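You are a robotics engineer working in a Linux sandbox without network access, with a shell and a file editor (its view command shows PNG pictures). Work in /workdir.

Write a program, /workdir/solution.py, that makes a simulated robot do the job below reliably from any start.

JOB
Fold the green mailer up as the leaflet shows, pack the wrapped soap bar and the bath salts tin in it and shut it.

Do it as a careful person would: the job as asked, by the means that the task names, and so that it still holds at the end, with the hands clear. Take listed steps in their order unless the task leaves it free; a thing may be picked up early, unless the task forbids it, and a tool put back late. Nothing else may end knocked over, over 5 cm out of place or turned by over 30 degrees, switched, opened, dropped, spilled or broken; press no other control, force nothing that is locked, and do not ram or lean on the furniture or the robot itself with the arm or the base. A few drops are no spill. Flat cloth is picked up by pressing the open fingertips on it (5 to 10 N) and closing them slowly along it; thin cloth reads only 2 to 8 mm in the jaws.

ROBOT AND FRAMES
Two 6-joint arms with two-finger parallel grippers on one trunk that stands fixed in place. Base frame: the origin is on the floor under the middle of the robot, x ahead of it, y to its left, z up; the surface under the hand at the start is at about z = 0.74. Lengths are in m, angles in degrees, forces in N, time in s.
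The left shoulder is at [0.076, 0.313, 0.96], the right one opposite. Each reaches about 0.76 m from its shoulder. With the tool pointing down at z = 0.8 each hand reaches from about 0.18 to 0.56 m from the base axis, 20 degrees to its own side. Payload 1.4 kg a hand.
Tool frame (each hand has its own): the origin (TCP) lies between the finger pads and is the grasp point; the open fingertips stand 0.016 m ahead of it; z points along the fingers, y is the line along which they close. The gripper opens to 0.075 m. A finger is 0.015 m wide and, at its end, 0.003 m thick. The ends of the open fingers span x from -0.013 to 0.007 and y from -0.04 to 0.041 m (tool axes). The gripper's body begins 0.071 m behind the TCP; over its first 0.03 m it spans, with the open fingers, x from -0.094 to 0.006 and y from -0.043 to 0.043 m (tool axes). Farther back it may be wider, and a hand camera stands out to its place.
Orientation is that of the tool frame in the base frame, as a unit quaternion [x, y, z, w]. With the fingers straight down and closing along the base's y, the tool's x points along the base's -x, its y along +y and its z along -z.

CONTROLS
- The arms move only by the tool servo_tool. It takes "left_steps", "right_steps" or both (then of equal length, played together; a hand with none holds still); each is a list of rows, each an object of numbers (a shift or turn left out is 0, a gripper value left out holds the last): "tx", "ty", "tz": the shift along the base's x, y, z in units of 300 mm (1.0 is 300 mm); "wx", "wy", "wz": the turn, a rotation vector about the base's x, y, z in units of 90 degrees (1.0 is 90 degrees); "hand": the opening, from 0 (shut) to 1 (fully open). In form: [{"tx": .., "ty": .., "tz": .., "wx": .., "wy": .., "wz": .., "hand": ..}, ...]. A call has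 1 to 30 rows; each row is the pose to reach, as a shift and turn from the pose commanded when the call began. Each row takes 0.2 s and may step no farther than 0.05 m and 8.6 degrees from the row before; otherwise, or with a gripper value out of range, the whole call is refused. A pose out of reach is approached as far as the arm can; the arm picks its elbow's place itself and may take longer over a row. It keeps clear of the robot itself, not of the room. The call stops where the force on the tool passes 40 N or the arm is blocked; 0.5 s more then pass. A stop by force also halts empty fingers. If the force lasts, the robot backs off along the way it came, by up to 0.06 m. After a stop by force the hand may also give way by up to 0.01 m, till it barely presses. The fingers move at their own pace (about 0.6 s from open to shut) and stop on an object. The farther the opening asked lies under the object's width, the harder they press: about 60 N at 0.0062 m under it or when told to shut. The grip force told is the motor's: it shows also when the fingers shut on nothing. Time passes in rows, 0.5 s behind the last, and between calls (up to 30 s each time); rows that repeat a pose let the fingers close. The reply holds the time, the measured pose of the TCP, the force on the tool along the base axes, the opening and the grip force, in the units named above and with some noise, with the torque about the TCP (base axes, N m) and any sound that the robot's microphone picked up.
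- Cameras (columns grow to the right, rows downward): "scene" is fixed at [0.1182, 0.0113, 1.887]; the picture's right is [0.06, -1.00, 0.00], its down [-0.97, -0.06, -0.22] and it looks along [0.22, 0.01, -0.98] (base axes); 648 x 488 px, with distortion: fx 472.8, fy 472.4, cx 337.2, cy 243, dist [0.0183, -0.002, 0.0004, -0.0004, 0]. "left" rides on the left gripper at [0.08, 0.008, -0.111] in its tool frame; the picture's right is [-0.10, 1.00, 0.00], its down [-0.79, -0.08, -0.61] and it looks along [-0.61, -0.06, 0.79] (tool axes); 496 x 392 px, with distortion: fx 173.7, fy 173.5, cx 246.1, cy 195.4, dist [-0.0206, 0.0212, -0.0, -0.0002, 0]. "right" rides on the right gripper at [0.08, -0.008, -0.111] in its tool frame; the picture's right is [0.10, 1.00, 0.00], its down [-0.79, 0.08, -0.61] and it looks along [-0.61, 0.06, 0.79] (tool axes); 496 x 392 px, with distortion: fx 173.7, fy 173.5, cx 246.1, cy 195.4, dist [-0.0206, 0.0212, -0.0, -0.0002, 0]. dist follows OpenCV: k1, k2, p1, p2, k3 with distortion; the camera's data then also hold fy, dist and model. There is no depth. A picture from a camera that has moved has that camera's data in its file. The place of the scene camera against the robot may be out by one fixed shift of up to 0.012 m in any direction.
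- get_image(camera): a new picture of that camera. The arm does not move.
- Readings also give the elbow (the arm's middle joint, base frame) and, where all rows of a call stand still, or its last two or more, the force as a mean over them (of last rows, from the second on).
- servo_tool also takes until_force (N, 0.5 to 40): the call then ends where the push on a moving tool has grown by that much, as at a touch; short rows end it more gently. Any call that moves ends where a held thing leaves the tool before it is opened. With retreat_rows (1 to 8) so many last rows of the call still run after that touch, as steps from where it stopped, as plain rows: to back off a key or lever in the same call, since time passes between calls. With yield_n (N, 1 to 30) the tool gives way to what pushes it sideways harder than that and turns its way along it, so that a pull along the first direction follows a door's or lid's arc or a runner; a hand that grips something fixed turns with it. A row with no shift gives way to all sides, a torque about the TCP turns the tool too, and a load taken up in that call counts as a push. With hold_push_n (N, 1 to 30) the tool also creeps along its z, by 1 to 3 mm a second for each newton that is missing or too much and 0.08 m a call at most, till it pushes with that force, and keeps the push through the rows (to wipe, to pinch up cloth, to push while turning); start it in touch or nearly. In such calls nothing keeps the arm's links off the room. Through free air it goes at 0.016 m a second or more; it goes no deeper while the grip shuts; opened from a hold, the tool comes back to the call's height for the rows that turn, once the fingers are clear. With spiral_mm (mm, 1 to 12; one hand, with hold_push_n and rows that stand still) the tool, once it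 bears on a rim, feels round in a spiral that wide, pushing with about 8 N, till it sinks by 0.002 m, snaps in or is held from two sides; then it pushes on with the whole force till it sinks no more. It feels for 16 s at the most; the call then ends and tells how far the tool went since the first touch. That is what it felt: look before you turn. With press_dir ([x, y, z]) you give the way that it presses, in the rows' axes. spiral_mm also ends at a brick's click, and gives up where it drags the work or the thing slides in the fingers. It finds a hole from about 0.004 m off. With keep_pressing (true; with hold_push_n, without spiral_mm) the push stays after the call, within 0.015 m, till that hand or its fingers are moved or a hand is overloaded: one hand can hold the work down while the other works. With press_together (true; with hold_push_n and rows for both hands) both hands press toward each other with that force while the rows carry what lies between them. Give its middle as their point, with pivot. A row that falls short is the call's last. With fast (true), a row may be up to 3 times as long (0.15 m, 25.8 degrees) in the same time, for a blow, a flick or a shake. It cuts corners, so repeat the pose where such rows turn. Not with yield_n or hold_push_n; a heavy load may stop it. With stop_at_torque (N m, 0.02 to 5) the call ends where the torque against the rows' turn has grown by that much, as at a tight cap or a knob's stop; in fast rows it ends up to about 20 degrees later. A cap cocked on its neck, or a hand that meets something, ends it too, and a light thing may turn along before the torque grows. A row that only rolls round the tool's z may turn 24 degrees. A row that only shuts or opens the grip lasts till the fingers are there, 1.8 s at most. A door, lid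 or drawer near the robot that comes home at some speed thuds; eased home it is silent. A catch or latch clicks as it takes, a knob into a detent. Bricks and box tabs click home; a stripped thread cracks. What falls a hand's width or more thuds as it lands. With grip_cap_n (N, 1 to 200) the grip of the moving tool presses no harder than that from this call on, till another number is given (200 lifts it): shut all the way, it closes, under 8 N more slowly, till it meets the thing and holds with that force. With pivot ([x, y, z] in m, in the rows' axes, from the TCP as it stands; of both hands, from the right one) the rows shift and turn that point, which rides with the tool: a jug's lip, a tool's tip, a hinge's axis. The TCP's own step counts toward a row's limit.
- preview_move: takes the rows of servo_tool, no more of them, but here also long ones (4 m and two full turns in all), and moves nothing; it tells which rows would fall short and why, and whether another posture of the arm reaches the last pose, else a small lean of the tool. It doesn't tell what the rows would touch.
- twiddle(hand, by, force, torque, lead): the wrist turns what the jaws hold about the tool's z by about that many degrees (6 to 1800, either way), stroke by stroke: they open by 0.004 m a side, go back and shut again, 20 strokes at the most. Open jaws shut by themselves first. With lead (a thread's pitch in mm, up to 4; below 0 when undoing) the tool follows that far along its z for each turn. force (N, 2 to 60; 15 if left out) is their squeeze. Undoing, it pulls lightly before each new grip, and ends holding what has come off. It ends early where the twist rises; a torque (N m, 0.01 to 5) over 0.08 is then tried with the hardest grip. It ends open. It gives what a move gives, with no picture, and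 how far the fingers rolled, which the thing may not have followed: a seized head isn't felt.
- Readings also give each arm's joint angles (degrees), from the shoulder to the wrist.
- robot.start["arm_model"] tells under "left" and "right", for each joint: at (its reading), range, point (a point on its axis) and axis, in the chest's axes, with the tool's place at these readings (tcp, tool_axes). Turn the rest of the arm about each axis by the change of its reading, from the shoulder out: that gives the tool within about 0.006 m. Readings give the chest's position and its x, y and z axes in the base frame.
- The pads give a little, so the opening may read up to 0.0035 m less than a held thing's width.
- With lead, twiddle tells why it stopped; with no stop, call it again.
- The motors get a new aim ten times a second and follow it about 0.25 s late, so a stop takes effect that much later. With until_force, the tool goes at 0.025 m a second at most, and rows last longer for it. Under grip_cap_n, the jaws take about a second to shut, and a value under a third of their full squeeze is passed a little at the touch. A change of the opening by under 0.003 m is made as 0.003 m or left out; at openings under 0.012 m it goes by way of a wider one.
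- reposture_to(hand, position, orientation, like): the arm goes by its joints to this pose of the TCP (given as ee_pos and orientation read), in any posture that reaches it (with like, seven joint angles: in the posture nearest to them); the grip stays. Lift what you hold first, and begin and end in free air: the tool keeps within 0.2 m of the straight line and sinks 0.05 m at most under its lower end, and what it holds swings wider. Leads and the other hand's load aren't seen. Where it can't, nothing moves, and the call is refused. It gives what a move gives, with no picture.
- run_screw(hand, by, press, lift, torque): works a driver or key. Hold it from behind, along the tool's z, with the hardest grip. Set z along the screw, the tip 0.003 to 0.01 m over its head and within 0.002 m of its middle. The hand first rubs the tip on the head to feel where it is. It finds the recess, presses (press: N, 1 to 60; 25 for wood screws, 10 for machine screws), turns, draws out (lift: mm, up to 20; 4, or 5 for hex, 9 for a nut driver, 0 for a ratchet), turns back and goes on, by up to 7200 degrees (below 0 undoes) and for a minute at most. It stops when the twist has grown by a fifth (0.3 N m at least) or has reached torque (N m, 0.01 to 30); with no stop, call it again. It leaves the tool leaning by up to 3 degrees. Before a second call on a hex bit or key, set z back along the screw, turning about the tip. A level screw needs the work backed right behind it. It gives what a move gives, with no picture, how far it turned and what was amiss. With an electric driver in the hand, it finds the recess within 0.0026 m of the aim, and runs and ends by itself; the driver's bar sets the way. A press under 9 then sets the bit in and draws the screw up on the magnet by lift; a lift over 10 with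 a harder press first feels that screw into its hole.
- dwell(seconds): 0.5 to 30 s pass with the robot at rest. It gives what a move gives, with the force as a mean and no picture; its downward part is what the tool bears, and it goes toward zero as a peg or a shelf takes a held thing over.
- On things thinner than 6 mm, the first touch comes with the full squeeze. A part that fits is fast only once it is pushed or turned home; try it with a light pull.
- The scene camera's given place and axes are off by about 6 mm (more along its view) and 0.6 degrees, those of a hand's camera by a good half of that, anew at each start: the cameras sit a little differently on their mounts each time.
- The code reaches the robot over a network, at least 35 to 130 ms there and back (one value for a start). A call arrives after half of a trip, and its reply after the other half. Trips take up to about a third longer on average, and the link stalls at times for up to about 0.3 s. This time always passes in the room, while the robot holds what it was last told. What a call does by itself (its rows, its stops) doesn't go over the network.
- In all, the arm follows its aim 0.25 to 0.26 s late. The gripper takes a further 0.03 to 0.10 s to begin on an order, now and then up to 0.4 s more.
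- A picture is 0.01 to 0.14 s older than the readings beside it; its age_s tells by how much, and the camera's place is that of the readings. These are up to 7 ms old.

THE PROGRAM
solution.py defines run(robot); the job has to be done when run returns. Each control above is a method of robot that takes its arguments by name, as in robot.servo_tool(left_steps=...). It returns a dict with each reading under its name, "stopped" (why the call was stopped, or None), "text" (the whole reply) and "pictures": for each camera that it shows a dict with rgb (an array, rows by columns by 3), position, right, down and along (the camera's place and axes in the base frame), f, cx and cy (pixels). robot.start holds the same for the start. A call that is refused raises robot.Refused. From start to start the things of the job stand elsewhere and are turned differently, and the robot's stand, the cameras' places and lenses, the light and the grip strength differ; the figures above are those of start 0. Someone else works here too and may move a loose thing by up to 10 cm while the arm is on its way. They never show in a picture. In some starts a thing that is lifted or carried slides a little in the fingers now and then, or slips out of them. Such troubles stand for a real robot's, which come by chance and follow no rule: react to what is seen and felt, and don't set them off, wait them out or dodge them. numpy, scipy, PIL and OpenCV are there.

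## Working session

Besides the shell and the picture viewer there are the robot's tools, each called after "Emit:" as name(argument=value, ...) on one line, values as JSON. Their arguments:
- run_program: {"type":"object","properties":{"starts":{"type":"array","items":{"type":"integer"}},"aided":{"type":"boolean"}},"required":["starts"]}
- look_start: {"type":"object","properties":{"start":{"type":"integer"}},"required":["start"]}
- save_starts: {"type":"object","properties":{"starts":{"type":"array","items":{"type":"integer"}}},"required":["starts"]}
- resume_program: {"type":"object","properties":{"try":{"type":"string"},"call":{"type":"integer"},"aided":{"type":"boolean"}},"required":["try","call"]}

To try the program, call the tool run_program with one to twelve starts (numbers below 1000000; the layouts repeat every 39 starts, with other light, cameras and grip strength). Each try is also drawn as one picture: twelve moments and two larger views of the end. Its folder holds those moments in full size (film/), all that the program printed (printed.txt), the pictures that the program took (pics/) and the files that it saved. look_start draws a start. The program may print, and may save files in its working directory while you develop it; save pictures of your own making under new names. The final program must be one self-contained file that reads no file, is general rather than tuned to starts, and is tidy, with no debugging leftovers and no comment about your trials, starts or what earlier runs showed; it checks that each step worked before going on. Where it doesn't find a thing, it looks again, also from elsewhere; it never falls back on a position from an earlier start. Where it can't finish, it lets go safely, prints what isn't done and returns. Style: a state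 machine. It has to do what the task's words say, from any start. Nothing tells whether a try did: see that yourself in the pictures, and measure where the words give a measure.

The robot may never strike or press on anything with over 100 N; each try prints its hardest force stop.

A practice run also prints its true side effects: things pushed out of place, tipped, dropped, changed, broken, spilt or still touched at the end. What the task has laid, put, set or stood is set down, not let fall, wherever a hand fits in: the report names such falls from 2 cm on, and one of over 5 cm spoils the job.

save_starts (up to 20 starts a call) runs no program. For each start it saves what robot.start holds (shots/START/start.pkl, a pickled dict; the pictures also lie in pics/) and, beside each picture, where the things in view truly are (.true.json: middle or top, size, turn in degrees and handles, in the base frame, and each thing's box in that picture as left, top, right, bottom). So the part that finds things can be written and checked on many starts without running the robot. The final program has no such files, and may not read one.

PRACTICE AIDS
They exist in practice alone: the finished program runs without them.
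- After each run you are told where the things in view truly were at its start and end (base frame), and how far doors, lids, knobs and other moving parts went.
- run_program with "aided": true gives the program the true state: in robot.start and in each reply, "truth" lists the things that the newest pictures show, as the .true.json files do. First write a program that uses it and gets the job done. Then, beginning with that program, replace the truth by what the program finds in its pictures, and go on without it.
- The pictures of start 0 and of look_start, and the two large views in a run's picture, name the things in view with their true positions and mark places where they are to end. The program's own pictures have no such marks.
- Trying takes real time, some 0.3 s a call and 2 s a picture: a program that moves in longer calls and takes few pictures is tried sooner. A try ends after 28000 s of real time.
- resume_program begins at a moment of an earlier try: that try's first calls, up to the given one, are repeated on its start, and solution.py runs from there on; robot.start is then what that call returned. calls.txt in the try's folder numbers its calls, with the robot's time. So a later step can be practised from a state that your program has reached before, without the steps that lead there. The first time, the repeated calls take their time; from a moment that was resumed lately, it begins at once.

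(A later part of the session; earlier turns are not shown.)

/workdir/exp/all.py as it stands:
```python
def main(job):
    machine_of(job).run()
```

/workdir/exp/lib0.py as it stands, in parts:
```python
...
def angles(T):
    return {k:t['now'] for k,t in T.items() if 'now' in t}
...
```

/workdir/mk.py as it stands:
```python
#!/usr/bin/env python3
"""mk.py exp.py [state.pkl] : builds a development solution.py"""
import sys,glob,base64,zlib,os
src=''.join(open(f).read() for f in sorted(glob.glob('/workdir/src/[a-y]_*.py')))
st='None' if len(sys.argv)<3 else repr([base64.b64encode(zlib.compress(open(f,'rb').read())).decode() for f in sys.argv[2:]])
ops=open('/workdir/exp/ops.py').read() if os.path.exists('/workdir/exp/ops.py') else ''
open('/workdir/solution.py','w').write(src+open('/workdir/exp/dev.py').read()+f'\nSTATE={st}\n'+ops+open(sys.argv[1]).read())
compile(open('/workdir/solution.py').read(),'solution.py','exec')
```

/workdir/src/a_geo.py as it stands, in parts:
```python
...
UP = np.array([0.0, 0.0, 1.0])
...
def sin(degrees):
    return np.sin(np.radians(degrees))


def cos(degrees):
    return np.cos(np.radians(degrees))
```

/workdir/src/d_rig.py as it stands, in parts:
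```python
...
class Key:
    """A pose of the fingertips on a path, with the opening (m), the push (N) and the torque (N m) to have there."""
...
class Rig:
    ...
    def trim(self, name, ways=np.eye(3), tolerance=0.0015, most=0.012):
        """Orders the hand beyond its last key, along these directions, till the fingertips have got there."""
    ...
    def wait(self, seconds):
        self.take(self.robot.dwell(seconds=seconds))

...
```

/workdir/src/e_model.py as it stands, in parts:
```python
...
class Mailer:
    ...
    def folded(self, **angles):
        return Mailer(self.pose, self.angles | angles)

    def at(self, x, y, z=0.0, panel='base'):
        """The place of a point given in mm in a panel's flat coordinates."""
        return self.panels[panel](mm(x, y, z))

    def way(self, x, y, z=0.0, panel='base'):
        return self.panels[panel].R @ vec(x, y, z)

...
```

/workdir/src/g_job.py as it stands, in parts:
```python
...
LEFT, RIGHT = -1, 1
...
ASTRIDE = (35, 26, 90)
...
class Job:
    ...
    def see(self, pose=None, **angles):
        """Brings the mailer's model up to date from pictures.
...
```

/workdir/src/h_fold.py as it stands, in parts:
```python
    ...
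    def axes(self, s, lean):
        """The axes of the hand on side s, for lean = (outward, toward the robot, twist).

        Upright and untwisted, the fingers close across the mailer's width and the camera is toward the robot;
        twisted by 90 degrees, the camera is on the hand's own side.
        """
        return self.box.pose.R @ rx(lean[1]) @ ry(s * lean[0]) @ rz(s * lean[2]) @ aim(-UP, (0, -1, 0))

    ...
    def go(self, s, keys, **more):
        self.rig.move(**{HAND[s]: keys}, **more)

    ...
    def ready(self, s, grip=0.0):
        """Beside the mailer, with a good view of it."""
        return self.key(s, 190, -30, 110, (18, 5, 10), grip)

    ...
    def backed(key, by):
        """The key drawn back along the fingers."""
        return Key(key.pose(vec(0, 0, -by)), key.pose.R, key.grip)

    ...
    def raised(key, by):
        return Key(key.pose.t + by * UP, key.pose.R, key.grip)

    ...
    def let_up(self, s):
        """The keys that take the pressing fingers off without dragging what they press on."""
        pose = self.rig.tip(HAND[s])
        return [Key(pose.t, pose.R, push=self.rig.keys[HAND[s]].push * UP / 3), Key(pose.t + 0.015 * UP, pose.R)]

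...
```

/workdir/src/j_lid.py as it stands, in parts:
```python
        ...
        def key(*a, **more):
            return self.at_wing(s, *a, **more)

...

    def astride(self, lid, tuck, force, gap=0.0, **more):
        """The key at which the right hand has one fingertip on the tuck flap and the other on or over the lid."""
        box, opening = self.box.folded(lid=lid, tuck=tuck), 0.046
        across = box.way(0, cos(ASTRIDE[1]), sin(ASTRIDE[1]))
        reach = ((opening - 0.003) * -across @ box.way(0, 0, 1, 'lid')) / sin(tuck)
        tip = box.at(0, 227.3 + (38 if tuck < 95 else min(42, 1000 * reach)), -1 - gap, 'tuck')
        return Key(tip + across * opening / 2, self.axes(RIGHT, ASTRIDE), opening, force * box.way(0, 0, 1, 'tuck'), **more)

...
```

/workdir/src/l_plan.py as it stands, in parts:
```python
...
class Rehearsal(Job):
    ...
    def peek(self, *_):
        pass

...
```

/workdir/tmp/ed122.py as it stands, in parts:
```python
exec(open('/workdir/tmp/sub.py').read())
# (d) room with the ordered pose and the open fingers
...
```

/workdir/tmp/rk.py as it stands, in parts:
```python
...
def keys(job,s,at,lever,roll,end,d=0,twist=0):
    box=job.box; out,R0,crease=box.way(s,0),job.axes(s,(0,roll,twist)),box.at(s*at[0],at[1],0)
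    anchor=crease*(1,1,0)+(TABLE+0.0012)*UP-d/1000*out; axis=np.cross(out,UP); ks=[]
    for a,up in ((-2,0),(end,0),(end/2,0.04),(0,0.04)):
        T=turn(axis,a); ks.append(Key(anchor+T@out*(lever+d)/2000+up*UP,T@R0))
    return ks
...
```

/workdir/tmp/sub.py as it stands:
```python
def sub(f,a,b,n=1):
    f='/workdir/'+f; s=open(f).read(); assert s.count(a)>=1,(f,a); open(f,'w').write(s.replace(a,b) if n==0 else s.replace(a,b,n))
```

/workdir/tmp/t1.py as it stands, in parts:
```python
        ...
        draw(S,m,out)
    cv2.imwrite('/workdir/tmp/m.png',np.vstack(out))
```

Emit:
resume_program(try="129_start0", call=566, aided=true)

```text
start 0: the program ran to its end; ended at 1484 s after 453 calls; force stops 0; side effects: pillow box back is still touched; picture: runs/131_start0/film.png
truly, at the start (base frame, m): green mailer middle [0.327, 0.065, 0.741], turned -111.0 degrees; wrapped soap bar middle [0.525, 0.264, 0.749], turned 61.0 degrees; green mailer inside top [0.33, 0.063, 0.742], turned -111.0 degrees; bath salts tin middle [0.477, -0.225, 0.749], turned -148.0 degrees; green mailer right outer wall middle [0.284, -0.049, 0.741], turned to -0.0 degrees (shut 90.0, open 0.0); green mailer right wall top middle [0.272, -0.081, 0.741], turned to 0.0 degrees (shut 90.0, open 0.0); green mailer right inner wall middle [0.26, -0.111, 0.741], turned to 0.0 degrees (shut 90.0, open 0.0); green mailer right front ear middle [0.207, -0.011, 0.741], turned to -0.0 degrees (shut 90.0, open 0.0); green mailer right back ear middle [0.367, -0.071, 0.741], turned to 0.0 degrees (shut 90.0, open 0.0); green mailer front wall middle [0.245, 0.095, 0.741], turned to 0.0 degrees (shut 90.0, open 0.0); green mailer back wall middle [0.408, 0.034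, 0.741], turned to -0.0 degrees (shut 90.0, open 0.0); green mailer right lid wing middle [0.452, -0.096, 0.741], turned to 0.0 degrees (shut 90.0, open 0.0); green mailer lid middle [0.488, 0.004, 0.741], turned to -0.0 degrees (shut 90.0, open 0.0); green mailer left outer wall middle [0.37, 0.179, 0.741], turned to -0.0 degrees (shut 90.0, open 0.0); green mailer left front ear middle [0.287, 0.201, 0.741], turned to -0.0 degrees (shut 90.0, open 0.0); green mailer left back ear middle [0.446, 0.141, 0.741], turned to 0.0 degrees (shut 90.0, open 0.0)
truly, at the end (base frame, m): green mailer middle [0.211, -0.159, 0.821], turned -90.0 degrees; wrapped soap bar middle [0.255, -0.128, 0.752], turned 180.0 degrees; green mailer inside top [0.208, -0.159, 0.818], turned -90.0 degrees; green mailer right outer wall middle [0.224, -0.25, 0.792], turned to 89.6 degrees (shut 90.0, open 0.0); green mailer right inner wall middle [0.225, -0.245, 0.792], turned to 91.1 degrees (shut 90.0, open 0.0); green mailer right lid wing middle [0.243, -0.24, 0.764], turned to 94.2 degrees (shut 90.0, open 0.0); green mailer front wall middle [0.275, -0.159, 0.816], turned to 89.8 degrees (shut 90.0, open 0.0); green mailer tuck flap middle [0.289, -0.159, 0.769], turned to 104.1 degrees (shut 90.0, open 0.0); green mailer lid middle [0.241, -0.159, 0.741], turned to 65.2 degrees (shut 90.0, open 0.0); green mailer left inner wall middle [0.224, -0.073, 0.793], turned to 82.9 degrees (shut 90.0, open 0.0); green mailer left outer wall middle [0.224, -0.068, 0.793], turned to 89.6 degrees (shut 90.0, open 0.0); green mailer left lid wing middle [0.243, -0.053, 0.741], turned to -1.1 degrees (shut 90.0, open 0.0); leaflet middle [0.686, -0.371, 0.873], turned -95.0 degrees
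truly, parts that move: green mailer right outer wall turns from 90 (shut) to 0 (open) degrees: -0 at the start, -0 to 89.8 on the way, 89.6 at the end; green mailer right wall top turns from 90 (shut) to 0 (open) degrees: 0 at the start, 0 to 88.6 on the way, 88.6 at the end; green mailer right inner wall turns from 90 (shut) to 0 (open) degrees: 0 at the start, 0 to 91.6 on the way, 91.1 at the end; green mailer right front ear turns from 90 (shut) to 0 (open) degrees: -0 at the start, -0 to 89.6 on the way, 89.5 at the end; green mailer right back ear turns from 90 (shut) to 0 (open) degrees: 0 at the start, 0 to 89.5 on the way, 89.5 at the end; green mailer front wall turns from 90 (shut) to 0 (open) degrees: 0 at the start, 0 to 91.2 on the way, 89.8 at the end; green mailer back wall turns from 90 (shut) to 0 (open) degrees: -0 at the start, -0 to 91.2 on the way, 90.5 at the end; green mailer right lid wing turns from 90 (shut) to 0 (open) degrees: 0 at the start, 0 to 97.6 on the way, 94.2 at the end
Not done: shut the lid (the soap is nowhere to be seen).
```

```bash
cd /workdir && W=400 C=200 DROP="ear[FB][LR]|outer[LR]|top[LR]|inner[LR]" ./rs runs/131_start0 . 40
```

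```text
PLACE [0.392 0.025 0.741] -82 1 1 room 10 here -9 gap 0.068
[574] SEE 0.86 [0.392 0.028] -81.8 err [0.5 1.4 -0.2] 
[578] SEE 0.86 [0.392 0.027] -81.9 err [0.7 0.8 -0.2] 
STEP crease the lid 1
[581] . behind y-81.0 front=90 back=89 lid=-28 tuck=62 wingR=95 wingL=94 | [28. 128.9 128.1] err [-1.7 -0.3 -0.9] F [1.1, 0.3, 1.6] w 0.0
[583] . 52 y-82.0 front=90 back=91 lid=46 tuck=62 wingR=95 wingL=94 | [24.8 0.1 114.8] err [6. 4.1 -3.6] F [5.9, -1.2, -0.1] w 0.0
[585] . alone y-82.0 front=90 back=91 lid=46 tuck=62 wingR=95 wingL=94 | [25. 0.1 114.7] err [6. 3.9 -3.7] F [4.7, -0.6, 0.3] w 0.0
[587] . 74 y-82.0 front=90 back=91 lid=68 tuck=62 wingR=95 wingL=94 | [27.8 -9.4 88.9] err [8.2 1.4 1.4] F [0.6, 0.5, 3.8] w 0.0
[596] SEE 0.88 [0.39 0.026] -82.9 err [1.5 0.4 -0.5] lid*=41(+1)
STEP shut the lid 1
[599] . at tuck y-82.0 front=90 back=91 lid=40 tuck=62 wingR=95 wingL=94 | [0.7 -36.2 158.8] err [-1.8 -0.9 -2.] F [-3.5, -3.5, -0.1] w 0.0457
[601] . bent y-81.0 front=90 lid=48 tuck=116 wingR=95 wingL=94 | [0.3 -15.5 113.4] err [0.4 -0.3 1.3] F [-2.7, 0.3, 3.8] w 0.0457
[603] . entered y-81.0 front=90 lid=61 tuck=118 wingR=95 wingL=94 | [-0.6 -20.7 87.6] err [4.5 1.1 5.3] F [-0.6, -1.2, 4.0] w 0.0457
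[605] . down y-82.0 front=91 back=91 lid=69 tuck=97 wingR=95 wingL=94 | [-3.4 -29.6 63.3] err [14.2 5.2 16.3] F [-2.9, -3.1, 12.7] w 0.073
 TEXT 607 stopped in row 5 (right hand): the held thing left the tool
[619] SEE 0.25 [0.374 -0.092] -63.6 err [85.6 55.6 21.7] tilt 51 lid*=62(+63) tuck*=33(-114) wingR=81(-14) wingL=77(-17)
STEP shut the lid 2
[622] . at tuck y-58.0 tilt 4 front=90 back=90 lid=-20 tuck=143 wingR=95 wingL=-10 | [6.2 -42.5 145.7] err [17. 1.5 11.8] F [0.2, -2.0, 4.7] w 0.0565
[624] . bent y-58.0 tilt 10 front=90 back=90 lid=-32 tuck=165 wingR=95 wingL=-10 | [2.7 4.2 124.5] err [19.2 6.5 12.4] F [-3.9, -1.4, 1.4] w 0.0563
[626] . entered y-56.0 tilt 50 front=90 back=90 lid=10 tuck=167 wingR=95 wingL=-10 | [-0.3 4.6 103.3] err [26.6 13.5 21.] F [-0.3, 1.3, 3.0] w 0.0563
[628] . down y-56.0 tilt 63 front=91 back=84 lid=24 tuck=101 wingR=95 wingL=-9 | [-0.2 -14.6 69.5] err [26.7 13.4 22.4] F [3.8, 1.3, 13.7] w 0.072
[638] SEE 0.38 [0.335 -0.095] -57.2 err [78.4 61.8 0.2] tilt 89 lid*=65(+65) tuck*=27(-69) wingR=81(-14) wingL=66(+63)
STEP shut the lid 3
[641] . at tuck y-57.0 tilt 89 front=91 back=89 tuck=110 wingR=95 wingL=3 | [-3. -62.3 131.] err [-3.3 1.4 -0.1] F [0.1, -0.7, 2.5] w 0.0457
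[643] . bent y-58.0 tilt 116 front=91 back=90 lid=26 tuck=115 wingR=95 wingL=3 | [-3.2 7.9 132.4] err [18.2 15.6 20.3] F [-3.9, -1.0, 3.8] w 0.0457
[645] . entered y-58.0 tilt 127 front=91 back=90 lid=36 tuck=116 wingR=95 wingL=3 | [-2.6 26.4 128.1] err [42.1 30.2 45.8] F [-0.5, 2.3, 10.1] w 0.0452
[647] . down y-73.0 tilt 175 front=89 back=91 lid=89 tuck=96 wingR=94 wingL=-12 | [14.3 -3.6 69.2] err [42. 10.1 22.2] F [1.9, -4.9, 17.1] w 0.0715
[657] SEE 0.39 [0.234 -0.164] -91.5 err [13.1 -1.1 -1.2] tilt 160 lid*=84(+14) tuck*=96(-7) wingR=81(-13) wingL=51(+55)
PLACE [0.38 0. 0.741] -86 0 0 room 27 here -67 gap 0.22
TROUBLE the right hand cannot reach [0.205 -0.254 0.843]
[668] SEE 0.56 [0.234 -0.164] -91.1 err [13.6 -2. -0.5] tilt 160 lid=84(+14) tuck=95(-8) wingR=81(-13) wingL=49(+53)
TROUBLE the soap is nowhere to be seen
[694] SEE 0.62 [0.234 -0.16] -90.8 err [13.6 2.8 -0.5] tilt 159 lid=82(+13) wingR=81(-13) wingL=46(+49)
TROUBLE the soap is nowhere to be seen
[718] SEE 0.57 [0.234 -0.16] -91.0 err [14.1 2.6 -0.6] tilt 159 lid=80(+12) wingR=81(-13) wingL=41(+44)
TROUBLE the soap is nowhere to be seen
[742] SEE 0.61 [0.234 -0.164] -90.8 err [13.8 -1.5 -0.4] tilt 158 lid=79(+11) wingR=81(-13) wingL=34(+37)
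TROUBLE the soap is nowhere to be seen
[766] SEE 0.62 [0.234 -0.165] -90.9 err [14.2 -2.9 -0.5] tilt 158 lid=80(+12) wingR=81(-13) wingL=29(+32)
TROUBLE the soap is nowhere to be seen
```

```bash
cd /workdir && rm -f tmp/m.png; cat > tmp/crop.py <<'E'
"""crop.py dir cols scale x0 y0 x1 y1 call... : brightened crops side by side in tmp/m.png"""
import cv2,subprocess,numpy as np,sys
d,cols,sc=sys.argv[1],int(sys.argv[2]),float(sys.argv[3]); x0,y0,x1,y1=map(int,sys.argv[4:8])
fs=subprocess.check_output(['/workdir/pic',d,*sys.argv[8:]],text=True).split(); ims=[]
for f,c in zip(fs,sys.argv[8:]):
    im=cv2.imread(f)[y0:y1,x0:x1]; im=np.clip(255*(im/255.)**0.65,0,255).astype(np.uint8)
    im=cv2.resize(im,None,fx=sc,fy=sc,interpolation=cv2.INTER_CUBIC); cv2.putText(im,c,(4,16),0,0.55,(0,0,255),2); ims.append(im)
while len(ims)%cols: ims.append(0*ims[0])
cv2.imwrite('/workdir/tmp/m.png',np.vstack([np.hstack(ims[i:i+cols]) for i in range(0,len(ims),cols)]))
E
python3 tmp/crop.py runs/131_start0 2 2 110 40 390 290 599 601 603 605
```

```text
(no output)
```

View /workdir/tmp/m.png

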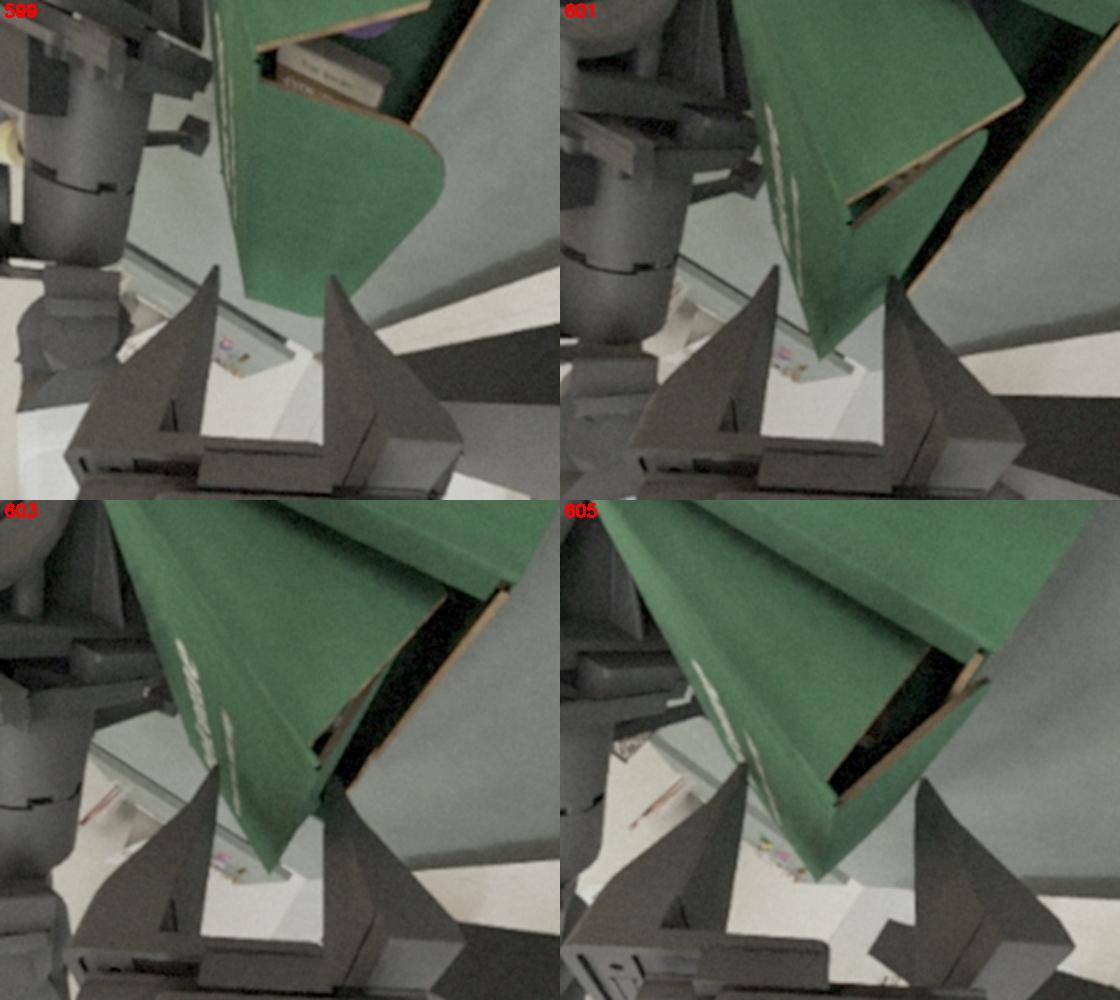

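```bash
cd /workdir && ls runs/131_start0/state*; cat > tmp/ed.py <<'E'
exec(open('/workdir/tmp/sub.py').read())
s=open('/workdir/src/j_lid.py').read(); i=s.index('    def astride(self, lid, tuck')
s=s[:i]+'''    def astride(self, lid, tuck, force, down=0.0, gap=0.0, **more):
        """The key at which the right hand has one fingertip on the tuck flap and the other on or over the lid."""
        box, opening = self.box.folded(lid=lid, tuck=tuck), 0.046
        across = box.way(0, cos(ASTRIDE[1]), sin(ASTRIDE[1]))
        reach = ((opening - 0.003) * -across @ box.way(0, 0, 1, 'lid')) / sin(tuck)
        tip = box.at(0, 227.3 + (38 if tuck < 95 else min(42, 1000 * reach)), -1 - gap, 'tuck')
        return Key(tip + across * opening / 2, self.axes(RIGHT, ASTRIDE), opening,
                   force * box.way(0, 0, 1, 'tuck') - down * UP, **more)

    def over_lid(self, lid, force, opening=0.072, **more):
        """The key at which the rear finger of the open right hand holds the lid down."""
        box = self.box.folded(lid=lid)
        across = box.way(0, cos(ASTRIDE[1]), sin(ASTRIDE[1]))
        return Key(box.at(0, 184, -2, 'lid') - across * opening / 2, self.axes(RIGHT, ASTRIDE), opening,
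                   force * box.way(0, 0, 1, 'lid'), **more)

    def tuck_in(self):
        """With the left hand behind the mailer, the right one bends the tuck flap in and takes the lid down."""
        lid, tuck, lean = self.box.angles['lid'], self.box.angles['tuck'], (48, 0, 90)
        self.go(LEFT, [self.key(LEFT, 140, 110, 100, lean), self.key(LEFT, -50, 116, 40, lean), self.key(LEFT, -60, 112, 8, lean),
                       self.key(LEFT, -60, 90, 4, lean, speed=0.04), self.key(LEFT, -60, 90, 2, lean, push=-6 * UP)])
        start = self.astride(lid, tuck, 0, gap=12)
        clear = self.key(RIGHT, 150, -70, 160, ASTRIDE, 0.046)
        self.go(RIGHT, [clear, self.backed(start, 0.05), start])
        self.peek(1, 'at tuck')
        self.go(RIGHT, [self.astride(lid, tuck + 15, 0.8), self.astride(min(lid, 44), 90, 1.6), self.astride(44, 114, 2.2)],
                speed=0.04)
        self.peek(1, 'bent')
        self.go(RIGHT, [self.astride(56, 115, 2.1, 1), self.astride(65, 112, 2, 3), self.astride(71, 109, 2, 4)], speed=0.04)
        self.peek(1, 'entered')
        self.rig.trim('right', UP[None], most=0.012)
        self.peek(1, 'trimmed')
        self.go(RIGHT, [self.over_lid(73, 4, 0.054, wait=1), self.over_lid(75, 3, 0.062, wait=1), self.over_lid(78, 3, wait=1)],
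                speed=0.04)
        self.peek(1, 'opened')
        self.go(RIGHT, [self.over_lid(90, 3), self.over_lid(91, 6)], speed=0.04)
        self.peek(1, 'down')
        self.rig.wait(6)
        eased, lifted = self.let_up(RIGHT)
        self.go(RIGHT, [eased, lifted, self.raised(lifted, 0.11), clear, self.ready(RIGHT)], speed=0.1)
        self.go(LEFT, [*self.let_up(LEFT), self.key(LEFT, -45, 115, 40, lean), self.key(LEFT, 60, 110, 150, lean), self.ready(LEFT)])
'''
open('/workdir/src/j_lid.py','w').write(s)
E
python3 tmp/ed.py && cat > exp/e93.py <<'E'
def main(job):
    job.tuck_in(); job.see(lid=(91,45),tuck=(88,35)); job.rig.wait(30); job.see(lid=(91,10))
E
./mk.py exp/e93.py runs/131_start0/state_596.pkl && echo ok
```

```text
runs/131_start0/state_1019.pkl
runs/131_start0/state_578.pkl
runs/131_start0/state_596.pkl
runs/131_start0/state_619.pkl
runs/131_start0/state_638.pkl
ok
```

Emit:
resume_program(try="131_start0", call=596, aided=true)

```text
start 0: the program ran to its end; ended at 1113 s after 34 calls; force stops 0; side effects: none; picture: runs/132_start0/film.png
truly, at the start (base frame, m): green mailer middle [0.327, 0.065, 0.741], turned -111.0 degrees; wrapped soap bar middle [0.525, 0.264, 0.749], turned 61.0 degrees; green mailer inside top [0.33, 0.063, 0.742], turned -111.0 degrees; bath salts tin middle [0.477, -0.225, 0.749], turned -148.0 degrees; green mailer right outer wall middle [0.284, -0.049, 0.741], turned to -0.0 degrees (shut 90.0, open 0.0); green mailer right wall top middle [0.272, -0.081, 0.741], turned to 0.0 degrees (shut 90.0, open 0.0); green mailer right inner wall middle [0.26, -0.111, 0.741], turned to 0.0 degrees (shut 90.0, open 0.0); green mailer right front ear middle [0.207, -0.011, 0.741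], turned to -0.0 degrees (shut 90.0, open 0.0); green mailer right back ear middle [0.367, -0.071, 0.741], turned to 0.0 degrees (shut 90.0, open 0.0); green mailer front wall middle [0.245, 0.095, 0.741], turned to 0.0 degrees (shut 90.0, open 0.0); green mailer back wall middle [0.408, 0.034, 0.741], turned to -0.0 degrees (shut 90.0, open 0.0); green mailer right lid wing middle [0.452, -0.096, 0.741], turned to 0.0 degrees (shut 90.0, open 0.0); green mailer lid middle [0.488, 0.004, 0.741], turned to -0.0 degrees (shut 90.0, open 0.0); green mailer left outer wall middle [0.37, 0.179, 0.741], turned to -0.0 degrees (shut 90.0, open 0.0); green mailer left front ear middle [0.287, 0.201, 0.741], turned to -0.0 degrees (shut 90.0, open 0.0); green mailer left back ear middle [0.446, 0.141, 0.741], turned to 0.0 degrees (shut 90.0, open 0.0)
truly, at the end (base frame, m): green mailer right wall top middle [0.397, -0.06, 0.803], turned to 88.4 degrees (shut 90.0, open 0.0); green mailer left wall top middle [0.367, 0.115, 0.803], turned to 88.5 degrees (shut 90.0, open 0.0); green mailer right outer wall middle [0.397, -0.062, 0.772], turned to 89.6 degrees (shut 90.0, open 0.0); green mailer left outer wall middle [0.366, 0.118, 0.772], turned to 89.6 degrees (shut 90.0, open 0.0); green mailer right inner wall middle [0.396, -0.057, 0.773], turned to 91.5 degrees (shut 90.0, open 0.0); green mailer right lid wing middle [0.395, -0.051, 0.778], turned to 95.3 degrees (shut 90.0, open 0.0); green mailer left inner wall middle [0.367, 0.113, 0.773], turned to 91.4 degrees (shut 90.0, open 0.0); green mailer lid middle [0.382, 0.028, 0.801], turned to 91.5 degrees (shut 90.0, open 0.0); green mailer front wall middle [0.326, 0.018, 0.772], turned to 89.4 degrees (shut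 90.0, open 0.0); green mailer back wall middle [0.437, 0.037, 0.772], turned to 90.7 degrees (shut 90.0, open 0.0); leaflet middle [0.686, -0.371, 0.873], turned -95.0 degrees
truly, parts that move: green mailer right outer wall turns from 90 (shut) to 0 (open) degrees: -0 at the start, -0 to 89.6 on the way, 89.6 at the end; green mailer right wall top turns from 90 (shut) to 0 (open) degrees: 0 at the start, 0 to 88.4 on the way, 88.4 at the end; green mailer right inner wall turns from 90 (shut) to 0 (open) degrees: 0 at the start, 0 to 91.6 on the way, 91.5 at the end; green mailer right front ear turns from 90 (shut) to 0 (open) degrees: -0 at the start, -0 to 89.5 on the way, 89.5 at the end; green mailer right back ear turns from 90 (shut) to 0 (open) degrees: 0 at the start, 0 to 89.5 on the way, 89.5 at the end; green mailer front wall turns from 90 (shut) to 0 (open) degrees: 0 at the start, 0 to 90.8 on the way, 89.4 at the end; green mailer back wall turns from 90 (shut) to 0 (open) degrees: -0 at the start, -0 to 91.2 on the way, 90.7 at the end; green mailer right lid wing turns from 90 (shut) to 0 (open) degrees: 0 at the start, 0 to 95.3 on the way, 95.3 at the end
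```

```bash
cd /workdir && W=400 C=200 DROP="ear[FB][LR]|outer[LR]|top[LR]|inner[LR]" ./rs runs/132_start0 . 40
```

```text
[599] . at tuck y-82.0 front=90 back=91 lid=40 tuck=62 wingR=95 wingL=94 | [1.1 -34.7 159.7] err [-0.2 -1.1 -1.1] F [-2.7, -3.7, 0.1] w 0.0457
[601] . bent y-81.0 front=90 back=91 lid=49 tuck=115 wingR=95 wingL=94 | [0.6 -16.5 112.4] err [-0.5 -0.7 0.3] F [-1.8, 0.2, 3.1] w 0.0457
[603] . entered y-81.0 front=90 back=91 lid=76 tuck=103 wingR=95 wingL=94 | [3.1 -29.3 71.1] err [-1.2 -3.2 -4.5] F [-1.2, -0.4, 5.2] w 0.046
[607] . trimmed y-81.0 front=90 back=91 lid=75 tuck=101 wingR=95 wingL=94 | [5.6 -31.1 72.9] err [-2.7 -6. -11.7] F [-0.3, 0.4, -3.7] w 0.0457
[609] . opened y-81.0 front=89 back=91 lid=88 tuck=92 wingR=95 wingL=94 | [9.5 -47.5 51.8] err [-5.8 -10.3 -10.1] F [1.6, -2.2, 3.9] w 0.072
[611] . down y-81.0 front=89 back=91 lid=92 tuck=88 wingR=95 wingL=94 | [8.1 -45.4 45.6] err [-2. -8.4 -1.4] F [-5.1, -4.3, 12.8] w 0.072
[622] SEE 0.92 [0.391 0.026] -80.8 err [0.5 1.1 -0.4] lid*=89(-3) tuck*=88(+0)
[630] SEE 0.92 [0.391 0.025] -80.8 lid*=89
```

```bash
cd /workdir && cat > tmp/ed.py <<'E'
exec(open('/workdir/tmp/sub.py').read())
sub('src/j_lid.py','''        self.rig.trim('right', UP[None], most=0.012)
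        self.peek(1, 'trimmed')
''','''        if self.rig.tip('right').t[2] > self.rig.keys['right'].pose.t[2]:
            self.rig.trim('right', UP[None])
''')
E
python3 tmp/ed.py; python3 tmp/crop.py runs/132_start0 2 1.3 0 0 496 392 617 618 619 620 2>&1 | tail -1; grep -n get_image runs/132_start0/calls.txt | tail -12 | cut -c1-70; ./mk.py exp/all.py runs/125_start2/state_361.pkl && echo ok
```

```text
subprocess.CalledProcessError: Command '['/workdir/pic', 'runs/132_start0', '617', '618', '619', '620']' returned non-zero exit status 1.
609:609 1044.7 s get_image
611:611 1046.2 s get_image
616:616 1065.7 s get_image
617:617 1065.8 s get_image
618:618 1065.8 s get_image
620:620 1069.5 s get_image
621:621 1069.6 s get_image
624:624 1106.1 s get_image
625:625 1106.2 s get_image
626:626 1106.3 s get_image
628:628 1110.0 s get_image
629:629 1110.1 s get_image
ok
```

Emit:
resume_program(try="125_start2", call=361, aided=true)

```text
start 2: the program ran to its end; ended at 1216 s after 274 calls; force stops 1, the hardest at 40 N; side effects: none; picture: runs/133_start2/film.png
truly, at the start (base frame, m): green mailer middle [0.414, 0.029, 0.741], turned -89.0 degrees; wrapped soap bar middle [0.535, 0.315, 0.749], turned -58.0 degrees; green mailer inside top [0.418, 0.029, 0.742], turned -89.0 degrees; bath salts tin middle [0.626, -0.187, 0.749], turned 180.0 degrees; green mailer left inner wall middle [0.411, 0.217, 0.741], turned to 0.0 degrees (shut 90.0, open 0.0); green mailer right inner wall middle [0.416, -0.159, 0.741], turned to 0.0 degrees (shut 90.0, open 0.0); green mailer left wall top middle [0.412, 0.184, 0.741], turned to 0.0 degrees (shut 90.0, open 0.0); green mailer right wall top middle [0.416, -0.127, 0.741], turned to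 0.0 degrees (shut 90.0, open 0.0)
truly, at the end (base frame, m): green mailer left wall top middle [0.398, 0.082, 0.803], turned to 88.4 degrees (shut 90.0, open 0.0); green mailer right wall top middle [0.409, -0.095, 0.803], turned to 95.0 degrees (shut 90.0, open 0.0); green mailer left outer wall middle [0.398, 0.085, 0.772], turned to 89.6 degrees (shut 90.0, open 0.0); green mailer right outer wall middle [0.409, -0.097, 0.772], turned to 89.6 degrees (shut 90.0, open 0.0); green mailer left inner wall middle [0.398, 0.08, 0.773], turned to 91.5 degrees (shut 90.0, open 0.0); green mailer left lid wing middle [0.399, 0.074, 0.778], turned to 94.8 degrees (shut 90.0, open 0.0); green mailer right inner wall middle [0.409, -0.092, 0.772], turned to 84.3 degrees (shut 90.0, open 0.0); green mailer front wall middle [0.347, -0.01, 0.772], turned to 89.4 degrees (shut 90.0, open 0.0); green mailer lid middle [0.404, -0.006, 0.801], turned to 91.5 degrees (shut 90.0, open 0.0); green mailer back wall middle [0.459, -0.003, 0.772], turned to 90.7 degrees (shut 90.0, open 0.0)
truly, parts that move: green mailer left inner wall turns from 90 (shut) to 0 (open) degrees: 0 at the start, 0 to 107.5 on the way, 91.5 at the end; green mailer right inner wall turns from 90 (shut) to 0 (open) degrees: 0 at the start, 0 to 116.7 on the way, 84.3 at the end; green mailer left wall top turns from 90 (shut) to 0 (open) degrees: 0 at the start, -0.7 to 101.1 on the way, 88.4 at the end; green mailer right wall top turns from 90 (shut) to 0 (open) degrees: 0 at the start, -1 to 100.7 on the way, 95 at the end; green mailer right outer wall turns from 90 (shut) to 0 (open) degrees: -0 at the start, -0.1 to 90.4 on the way, 89.6 at the end; green mailer left outer wall turns from 90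 (shut) to 0 (open) degrees: -0 at the start, -0.1 to 90.4 on the way, 89.6 at the end; green mailer left front ear turns from 90 (shut) to 0 (open) degrees: 0 at the start, -36.7 to 161 on the way, 89.5 at the end; green mailer right front ear turns from 90 (shut) to 0 (open) degrees: 0 at the start, -36.7 to 162.8 on the way, 89.5 at the end
Done: the mailer is folded, packed and shut.
```

```bash
cd /workdir && ./steps 133; W=400 C=170 DROP="ear[FB][LR]" ./rs runs/133_start2 . 200 | grep -v PIN | head -70
```

```text
start2 | roll right | lift left flap | roll left | @0.38,0.,-86 | tuck flap | left wing | right wing | @0.404,0.,-86 | pack soap | pack tin | crease lid | shut lid x2 | t=1215.9
STEP roll the right wall in 1
[368] SEE 0.91 [0.37 0.014] -98.4 err [1.8 -0.1 -0.1] 
[371] . touch up y-101.0 tilt 1 front=92 back=92 lid=-35 topR=-1 innerR=13 | [80.4 58.1 25.2] err [-3.2 -1.9 -5.4] F [0.4, -0.9, -3.5] w 0.0
[375] . outer up y-99.0 front=92 back=89 outerR=90 topR=7 innerR=22 | [95. -7.4 63.3] err [-1.1 2.2 1.2] F [0.0, -1.0, -3.0] w 0.0277
[377] . arc y-99.0 front=91 back=89 lid=-35 outerR=90 topR=72 innerR=43 | [97.5 -8.5 56.6] err [-1.4 -1.4 1.8] F [-1.7, 2.3, 13.2] w 0.0284
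 TEXT 379 stopped in row 3 (left hand): the force on the tool passed its limit at 40 N (the readings are from after the stop)
[382] . rolled y-99.0 front=91 back=89 outerR=89 topR=100 innerR=59 | [79.5 -5.5 21.] err [2.5 0.2 9.] F [-3.1, -2.5, 1.9] w 0.0277
[384] . pinched y-99.0 front=91 back=89 outerR=89 topR=86 innerR=83 outerL=0 | [81.8 -6. 20.7] err [2.9 5.8 10.7] F [1.7, 1.7, -0.2] w 0.0135
[389] . dragged y-99.0 front=85 back=89 outerR=89 topR=87 innerR=82 outerL=1 | [85. -5.5 52.3] err [2.9 2.6 4.3] F [-0.8, 0.8, 3.5] w 0.0077
[394] . dragged y-99.0 front=83 back=89 outerR=89 topR=84 innerR=86 outerL=1 | [83.1 -5.8 32.1] err [2.9 4.5 10.1] F [-1.4, 1.0, 5.6] w 0.0112
[399] . dragged y-99.0 front=82 back=89 outerR=90 topR=77 innerR=97 outerL=1 | [83.7 -5.8 55.1] err [2.8 3.9 7.1] F [-1.4, 0.9, 5.4] w 0.0065
 TEXT 403 heard: click, click
[404] . dragged y-99.0 front=86 back=89 outerR=90 topR=97 innerR=84 outerL=1 | [85.2 -6. 55.] err [2.4 2.5 5.] F [-2.6, -1.6, 3.5] w 0.0059
[410] SEE 0.90 [0.369 0.016] -97.9 err [1.7 0.9 -0.] topR=90(-7) innerR=90(+6)
STEP lift the left flap 1
[416] SEE 0.94 [0.371 0.015] -98.3 err [1.4 -0.2 -0.1] topR=90(-7) innerR=90(+6)
[420] . tipped y-99.0 front=91 back=88 lid=-35 outerR=90 topR=97 innerR=84 innerL=40 wingL=19 | [-179. -35.8 17.9] err [1.6 3.1 -2.3] F [-2.3, 4.5, 14.6] w 0.058
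[429] SEE 0.95 [0.365 0.012] -99.7 err [1.2 0.4 0.3] topR=90(-7) innerR=90(+6) topL*=1(+2) innerL*=13(-1)
STEP roll the left wall in 1
[436] SEE 0.90 [0.364 0.011] -99.8 err [1.2 -1.1 0.2] topR=90(-7) innerR=90(+6)
[439] . outer up y-101.0 front=91 back=88 lid=-36 outerR=90 topR=97 innerR=84 outerL=90 topL=8 innerL=23 wingL=19 | [-97.5 -10.9 62.1] err [-4.7 1.4 -0.1] F [4.7, 2.2, 0.
[441] . arc y-101.0 front=91 back=88 outerR=90 topR=96 innerR=84 outerL=89 topL=101 innerL=63 wingL=19 | [-99.2 -18.9 41.6] err [-10.9 5.2 -13.2] F [-2.8, -3.4, 6.2] w 0.
[444] . rolled y-101.0 front=91 back=88 outerR=90 topR=96 innerR=84 outerL=89 topL=99 innerL=58 wingL=14 | [-78.3 -8.4 12.8] err [-0.7 -1.6 0.8] F [-4.1, 3.3, 1.2] w 0.02
[446] . pinched y-101.0 front=91 back=88 outerR=90 topR=96 innerR=84 outerL=90 topL=73 innerL=108 wingL=13 | [-87.3 -7.8 13.1] err [0.1 -0.8 3.1] F [4.3, -3.1, 0.7] w 0.0
[451] . dragged y-101.0 front=85 back=88 outerR=90 topR=95 innerR=84 outerL=90 topL=74 innerL=102 wingL=13 | [-85.1 -6.8 43.] err [0.7 -3.1 -5.] F [0.6, 0.3, 2.1] w 0.007
 TEXT 455 heard: click, click
[456] . dragged y-101.0 tilt 1 front=84 back=88 outerR=90 topR=95 innerR=84 outerL=90 topL=89 innerL=92 wingL=13 | [-85.9 -8.9 20.9] err [-1.3 -1.9 -1.1] F [-0.7, -0.1, 3
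[461] SEE 0.85 [0.363 0.008] -100.1 err [0.5 -2. -0.1] topR=90(-5) innerR=90(+6)
PLACE [0.38 0. 0.741] -86 2 2 room 8 here -90 gap 0.046
[469] SEE 0.92 [0.38 0.002] -85.5 err [1.2 -0.6 0.2] topR=90(-5) innerR=90(+6)
[473] SEE 0.92 [0.379 0.002] -85.6 err [0.6 -0.4 0.2] topR=90(-5) innerR=90(+6)
STEP fold the tuck flap 1
[480] SEE 0.87 [0.381 0.001] -85.9 err [0.6 -0.7 0.] topR=90(-5) innerR=90(+6)
[483] . tuck gripped y-87.0 front=90 back=90 lid=-30 tuck=-2 outerR=90 topR=95 innerR=84 outerL=90 topL=89 innerL=92 wingL=13 | [-56.7 125.3 175.6] err [0.3 -1.3 2.3] F [
[485] . tuck over y-87.0 front=90 back=90 lid=-47 tuck=112 outerR=90 topR=95 innerR=84 outerL=90 topL=89 innerL=92 wingL=13 | [-57.4 113.4 147.9] err [-1.3 -0.7 1.2] F [0
[494] SEE 0.88 [0.381 0.003] -85.8 err [0.5 -0.1 0.2] tuck*=60 topR=90(-5) innerR=90(+6)
STEP fold the left wing 1
[497] . swept y-87.0 front=90 back=90 lid=-38 tuck=60 outerR=90 topR=95 innerR=84 outerL=90 topL=89 innerL=92 wingL=99 | [-82.6 78.3 113.5] err [-0.8 1.5 -0.3] F [-3.9, 2
[499] . under y-87.0 front=90 back=90 lid=-42 tuck=60 outerR=90 topR=95 innerR=84 outerL=90 topL=89 innerL=92 wingL=138 | [-57.9 85. 108.] err [-0.3 1.8 -0.9] F [-3.0, 2.
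[501] . pinched y-87.0 front=90 back=90 lid=-38 tuck=60 outerR=90 topR=95 innerR=84 outerL=90 topL=89 innerL=92 wingL=160 | [-52.7 89.9 106.2] err [0.7 3.4 0.2] F [-5.1, 
[510] SEE 0.87 [0.381 0.001] -85.9 err [0.5 -1.9 0.] topR=90(-5) innerR=90(+6) wingL*=94(-1)
STEP fold the right wing 1
[518] SEE 0.87 [0.382 0.001] -85.6 err [0.2 0.6 0.2] topR=90(-5) innerR=90(+6)
[521] . swept y-87.0 front=91 back=91 lid=-32 tuck=60 outerR=90 topR=95 innerR=84 wingR=100 outerL=90 topL=88 innerL=92 wingL=95 | [83.4 82.2 115.] err [1.7 -2.3 2.] F [-
[523] . under y-87.0 front=91 back=90 lid=-42 tuck=60 outerR=90 topR=95 innerR=84 wingR=136 outerL=90 topL=88 innerL=92 wingL=95 | [59.6 89.2 111.9] err [2.7 -3.4 4.] F [
[525] . pinched y-87.0 front=91 back=90 lid=-40 tuck=60 outerR=90 topR=95 innerR=84 wingR=159 outerL=90 topL=88 innerL=92 wingL=95 | [53.7 91.1 108.4] err [1. -4.3 3.5] F
[534] SEE 0.87 [0.381 0.001] -86.0 err [0.2 1.2 -0.1] topR=90(-5) innerR=90(+6) wingR*=95(+1)
PLACE [0.404 0. 0.741] -86 3 3 room 9 here 4 gap 0.023
[542] SEE 0.92 [0.401 -0.003] -85.9 err [0.6 -0.5 0.] topR=90(-5) innerR=90(+6)
[546] SEE 0.92 [0.402 -0.003] -85.9 err [0.9 -0.3 -0.] topR=90(-5) innerR=90(+6)
STEP pack the soap 1
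hover soap 0.78 [-0.0015 0.003 0. 0. 0. 0.]
packed soap 0.66 [-0.0232 0.0002 -0.001]
[560] SEE 0.92 [0.402 -0.003] -86.0 err [0.3 -0.6 -0.1] topR=90(-5) innerR=90(+6)
STEP pack the tin 1
hover tin 0.8 [0. 0.0015 0. 0. 0. 0.]
packed tin 0.43 [0.027 -0.0067 -0.001]
[572] SEE 0.92 [0.401 -0.004] -86.2 err [0.6 -0.2 -0.] topR=90(-5) innerR=90(+6)
STEP crease the lid 1
[575] . behind y-87.0 front=90 back=90 lid=-39 tuck=60 outerR=90 topR=95 innerR=84 wingR=94 outerL=90 innerL=92 wingL=95 | [26.6 148.8 108.9] err [0.9 1.5 -0.3] F [-9.4, 
[577] . 52 y-87.0 front=90 back=91 lid=50 tuck=60 outerR=90 topR=95 innerR=84 wingR=94 outerL=90 topL=88 innerL=92 wingL=95 | [25.1 -2.9 114.4] err [3.4 3.2 -4.] F [6.2, 
[579] . alone y-87.0 front=90 back=91 lid=50 tuck=60 outerR=90 topR=95 innerR=84 wingR=94 outerL=90 topL=88 innerL=92 wingL=95 | [25.1 -2.2 114.2] err [4. 3.2 -4.2] F [5.
[581] . 74 y-87.0 front=90 back=91 lid=70 tuck=60 outerR=90 topR=95 innerR=84 wingR=94 outerL=90 topL=88 innerL=92 wingL=95 | [26.8 -11.7 88.1] err [5.9 1.6 0.5] F [1.3, 
[590] SEE 0.92 [0.4 -0.003] -86.0 err [-0.2 0.5 -0.1] lid*=42(+1) topR=90(-5) innerR=90(+6)
STEP shut the lid 1
[593] . at tuck y-87.0 front=90 lid=41 tuck=60 outerR=90 topR=95 wingR=94 outerL=90 topL=88 wingL=95 | [1.3 -35.8 155.1] err [1.2 -1.2 -3.3] F [-2.5, -4.0, 0.6] w 0.0461
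[595] . bent y-87.0 front=90 lid=49 tuck=117 outerR=90 topR=95 innerR=84 wingR=94 outerL=90 topL=88 innerL=92 wingL=95 | [1.2 -17. 110.8] err [-1. -1.2 -1.4] F [-6.7, -3.
[597] . entered y-87.0 front=90 back=91 lid=74 tuck=108 outerR=90 topR=95 innerR=84 wingR=94 outerL=90 topL=88 wingL=95 | [4.3 -28.3 72.6] err [-0.3 -4.3 -3.] F [-0.9, -0
[599] . opened y-87.0 front=88 back=91 lid=73 tuck=108 outerR=90 topR=95 innerR=84 wingR=94 outerL=90 topL=88 wingL=95 | [-0.7 -22.3 78.1] err [18.1 1.9 16.2] F [2.5, -2.
[601] . down y-87.0 front=89 back=90 lid=72 tuck=115 outerR=90 topR=95 innerR=84 wingR=94 outerL=90 topL=88 wingL=95 | [-4.1 -18.3 74.6] err [23.7 5.8 27.5] F [0.5, -4.9,
```

```bash
cd /workdir && for r in 121_start2 125_start2 133_start2 109_start8; do grep -h "passed its limit" runs/$r/log.txt | grep TEXT | cut -c1-70 | while read a n rest; do echo "$r $n $rest | $(awk -v n=$n '$1>=n-1 && $1<=n+1 {printf "%s %s %s; ",$1,$2,$4}' runs/$r/calls.txt)"; done; done; W=400 C=200 DROP="ear[FB][LR]|outer[LR]|top[LR]|inner[LR]" ./rs runs/133_start2 "STEP shut" 200 | tail -n +6 | head -20; python3 tmp/crop.py runs/133_start2 3 1.5 110 40 390 290 597 599 601
```

```text
121_start2 179 stopped in row 2 (right hand): the force on the tool passe | 178 297.1 servo_tool; 179 298.4 servo_tool; 180 299.9 servo_tool; 
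125_start2 381 stopped in row 5 (left hand): the force on the tool passed | 380 720.5 get_image; 381 722.4 servo_tool; 382 723.8 servo_tool; 
133_start2 379 stopped in row 3 (left hand): the force on the tool passed | 378 713.6 servo_tool; 379 714.6 servo_tool; 380 715.9 servo_tool; 
109_start8 196 stopped in row 2 (right hand): the force on the tool passe | 195 328.4 servo_tool; 196 329.5 servo_tool; 197 330.9 servo_tool; 
[601] . down y-87.0 front=89 back=90 lid=72 tuck=115 wingR=94 wingL=95 | [-4.1 -18.3 74.6] err [23.7 5.8 27.5] F [0.5, -4.9, 17.1] w 0.0718
[612] SEE 0.88 [0.398 -0.001] -85.4 err [0.2 0.1 -0.4] lid*=36(+0) tuck*=66(-1)
STEP shut the lid 2
[615] . at tuck y-86.0 front=89 back=90 lid=36 tuck=67 wingR=94 wingL=95 | [-0.9 -28.6 162.8] err [-1.3 0.8 -2.5] F [-2.0, -3.0, -0.7] w 0.0459
[617] . bent y-86.0 front=89 lid=47 tuck=116 wingR=94 wingL=95 | [-0.9 -15.1 113.9] err [0.7 1. 1.8] F [-2.3, -0.4, 4.0] w 0.0461
[619] . entered y-86.0 front=90 back=90 lid=75 tuck=106 wingR=94 wingL=95 | [2.6 -28.3 72.] err [-0.4 -2.7 -3.5] F [-0.8, -0.7, 4.4] w 0.0461
[621] . opened y-86.0 front=89 back=91 lid=85 tuck=94 wingR=94 wingL=95 | [6.8 -44.3 54.3] err [-3.2 -7.1 -7.5] F [1.1, -0.9, 4.7] w 0.072
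[623] . down y-86.0 front=89 back=91 lid=92 tuck=88 wingR=94 wingL=95 | [6.2 -43.5 46.4] err [-0.6 -6.2 -0.6] F [-3.6, -3.1, 10.9] w 0.072
[634] SEE 0.93 [0.395 -0.006] -85.3 err [-0.5 -0.1 -0.3] lid*=89(-3) tuck*=88(+0)
```

View /workdir/tmp/m.png

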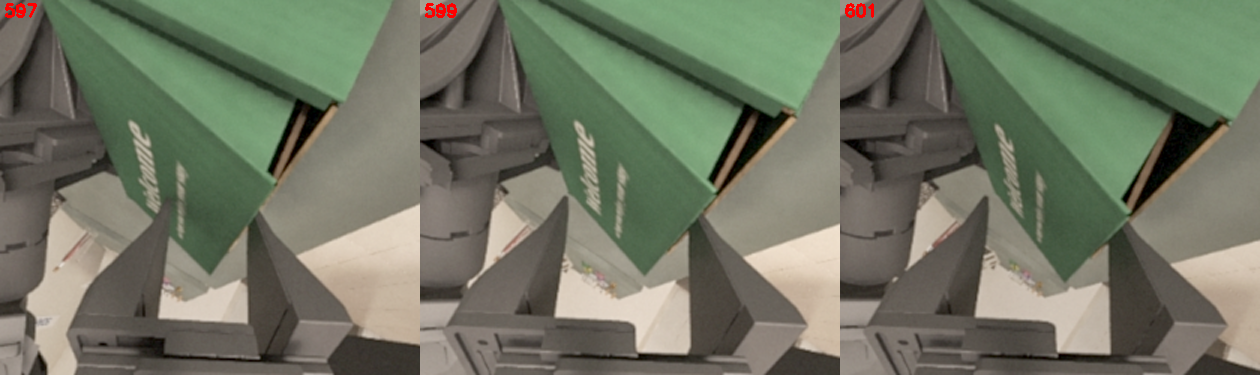

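```bash
cd /workdir && sed -n '/STEP roll/,/SEE 0.90/p' runs/133_start2/log.txt | grep "PIN" | sed -E 's/tip \[[^]]*\]//; s/ +/ /g' | cut -c1-130 | head -7; cat runs/128_start0/log.txt runs/128_start0/printed.txt 2>/dev/null | cut -c1-260 | head -30; ls -t exp | head -5
```

```text
 [371] PIN left box [-51.7 -60.5 41. ] err [-4.8 0.4 -0.9] [ 0.3 1. -0.8] F [-0.9, 1.1, 15.8] w 0.0016
 [375] PIN left box [-52. -60.1 41.1] err [-4.3 0.6 -0.9] [0.4 1.4 0. ] F [0.0, -0.8, 15.3] w 0.0014
 [377] PIN left box [-52. -60.2 41. ] err [-4.4 0.6 -1. ] [0.4 1.4 0. ] F [-0.8, -0.4, 15.1] w 0.0014
 [382] PIN left box [-52.8 -60.3 40.9] err [-4.4 1.5 -1. ] [0.4 1.6 0. ] F [-1.1, -1.3, 16.3] w 0.0016
 [384] PIN left box [-52.8 -60.3 40.8] err [-4.4 1.5 -1.1] [0.4 1.6 0. ] F [-0.8, -1.2, 17.0] w 0.0016
 [389] PIN left box [-52.4 -66.3 40.8] err [-6.6 1.4 -1. ] [ 0.3 1.2 -0.3] F [1.5, -0.1, 14.7] w 0.0016
 [394] PIN left box [-52.1 -67.7 40.7] err [-6.5 1.1 -1. ] [ 0.2 1.3 -0.2] F [2.1, 0.1, 16.2] w 0.0016
start 0.0 None L [0.2431, 0.4863, 1.0072] [0.4, 0.4, 0.2] R [0.267, -0.059, 0.9946] [-0.3, -0.1, 0.1]
over 3.0 None L [0.3294, 0.4199, 0.7853] [-1.1, 0.6, 1.5] R [0.3243, -0.4166, 0.7813] [-3.6, 0.6, 1.4]
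left presses 5.3 None L [0.3326, 0.4222, 0.7548] [-3.7, -2.6, 21.8] R [0.3261, -0.4188, 0.7812] [-3.7, 1.9, 1.1]
right 7.5 None L [0.3327, 0.4222, 0.7548] [-3.0, -2.6, 22.5] R [0.333, -0.422, 0.7551] [-3.3, 1.8, 17.6]
right 9.5 stopped in row 8 (right hand): the force on the tool passed its limit at 44 N (the readings are from after the stop); the commanded pose is now the measured one L [0.3328, 0.4224, 0.7556] [0.8, 0.0, 3.3] R [0.3338, -0.4246, 0.7556] [0.8, 0.4, 3.1]
clock: 9.5
left_ee_pos: [0.3328, 0.4224, 0.7556]
left_orientation: [-0.004, 1.0, 0.01, -0.001]
left_ft_force: [0.8, 0.0, 3.3]
left_torque: [0.06, 0.03, -0.01]
left_width: 0.0
left_gripper_force: 44.8
left_joint angles: [-20.6, 33.6, 0.0, 117.0, 29.0, 91.1, -20.2]
left_elbow: [0.216, 0.3579, 1.18]
right_ee_pos: [0.3338, -0.4246, 0.7556]
right_orientation: [-0.004, 1.0, -0.017, -0.01]
right_ft_force
dwell 11.1 None L [0.3327, 0.4224, 0.7557] [0.3, -0.9, 1.3] R [0.3337, -0.4246, 0.7557] [0.2, 1.4, 2.7]
up 90 12.8 None L [0.3313, 0.4215, 0.8355] [0.6, 0.2, -2.1] R [0.3296, -0.423, 0.8329] [0.1, 0.2, -3.0]
e93.py
e92.py
e91.py
ops.py
dev.py
```

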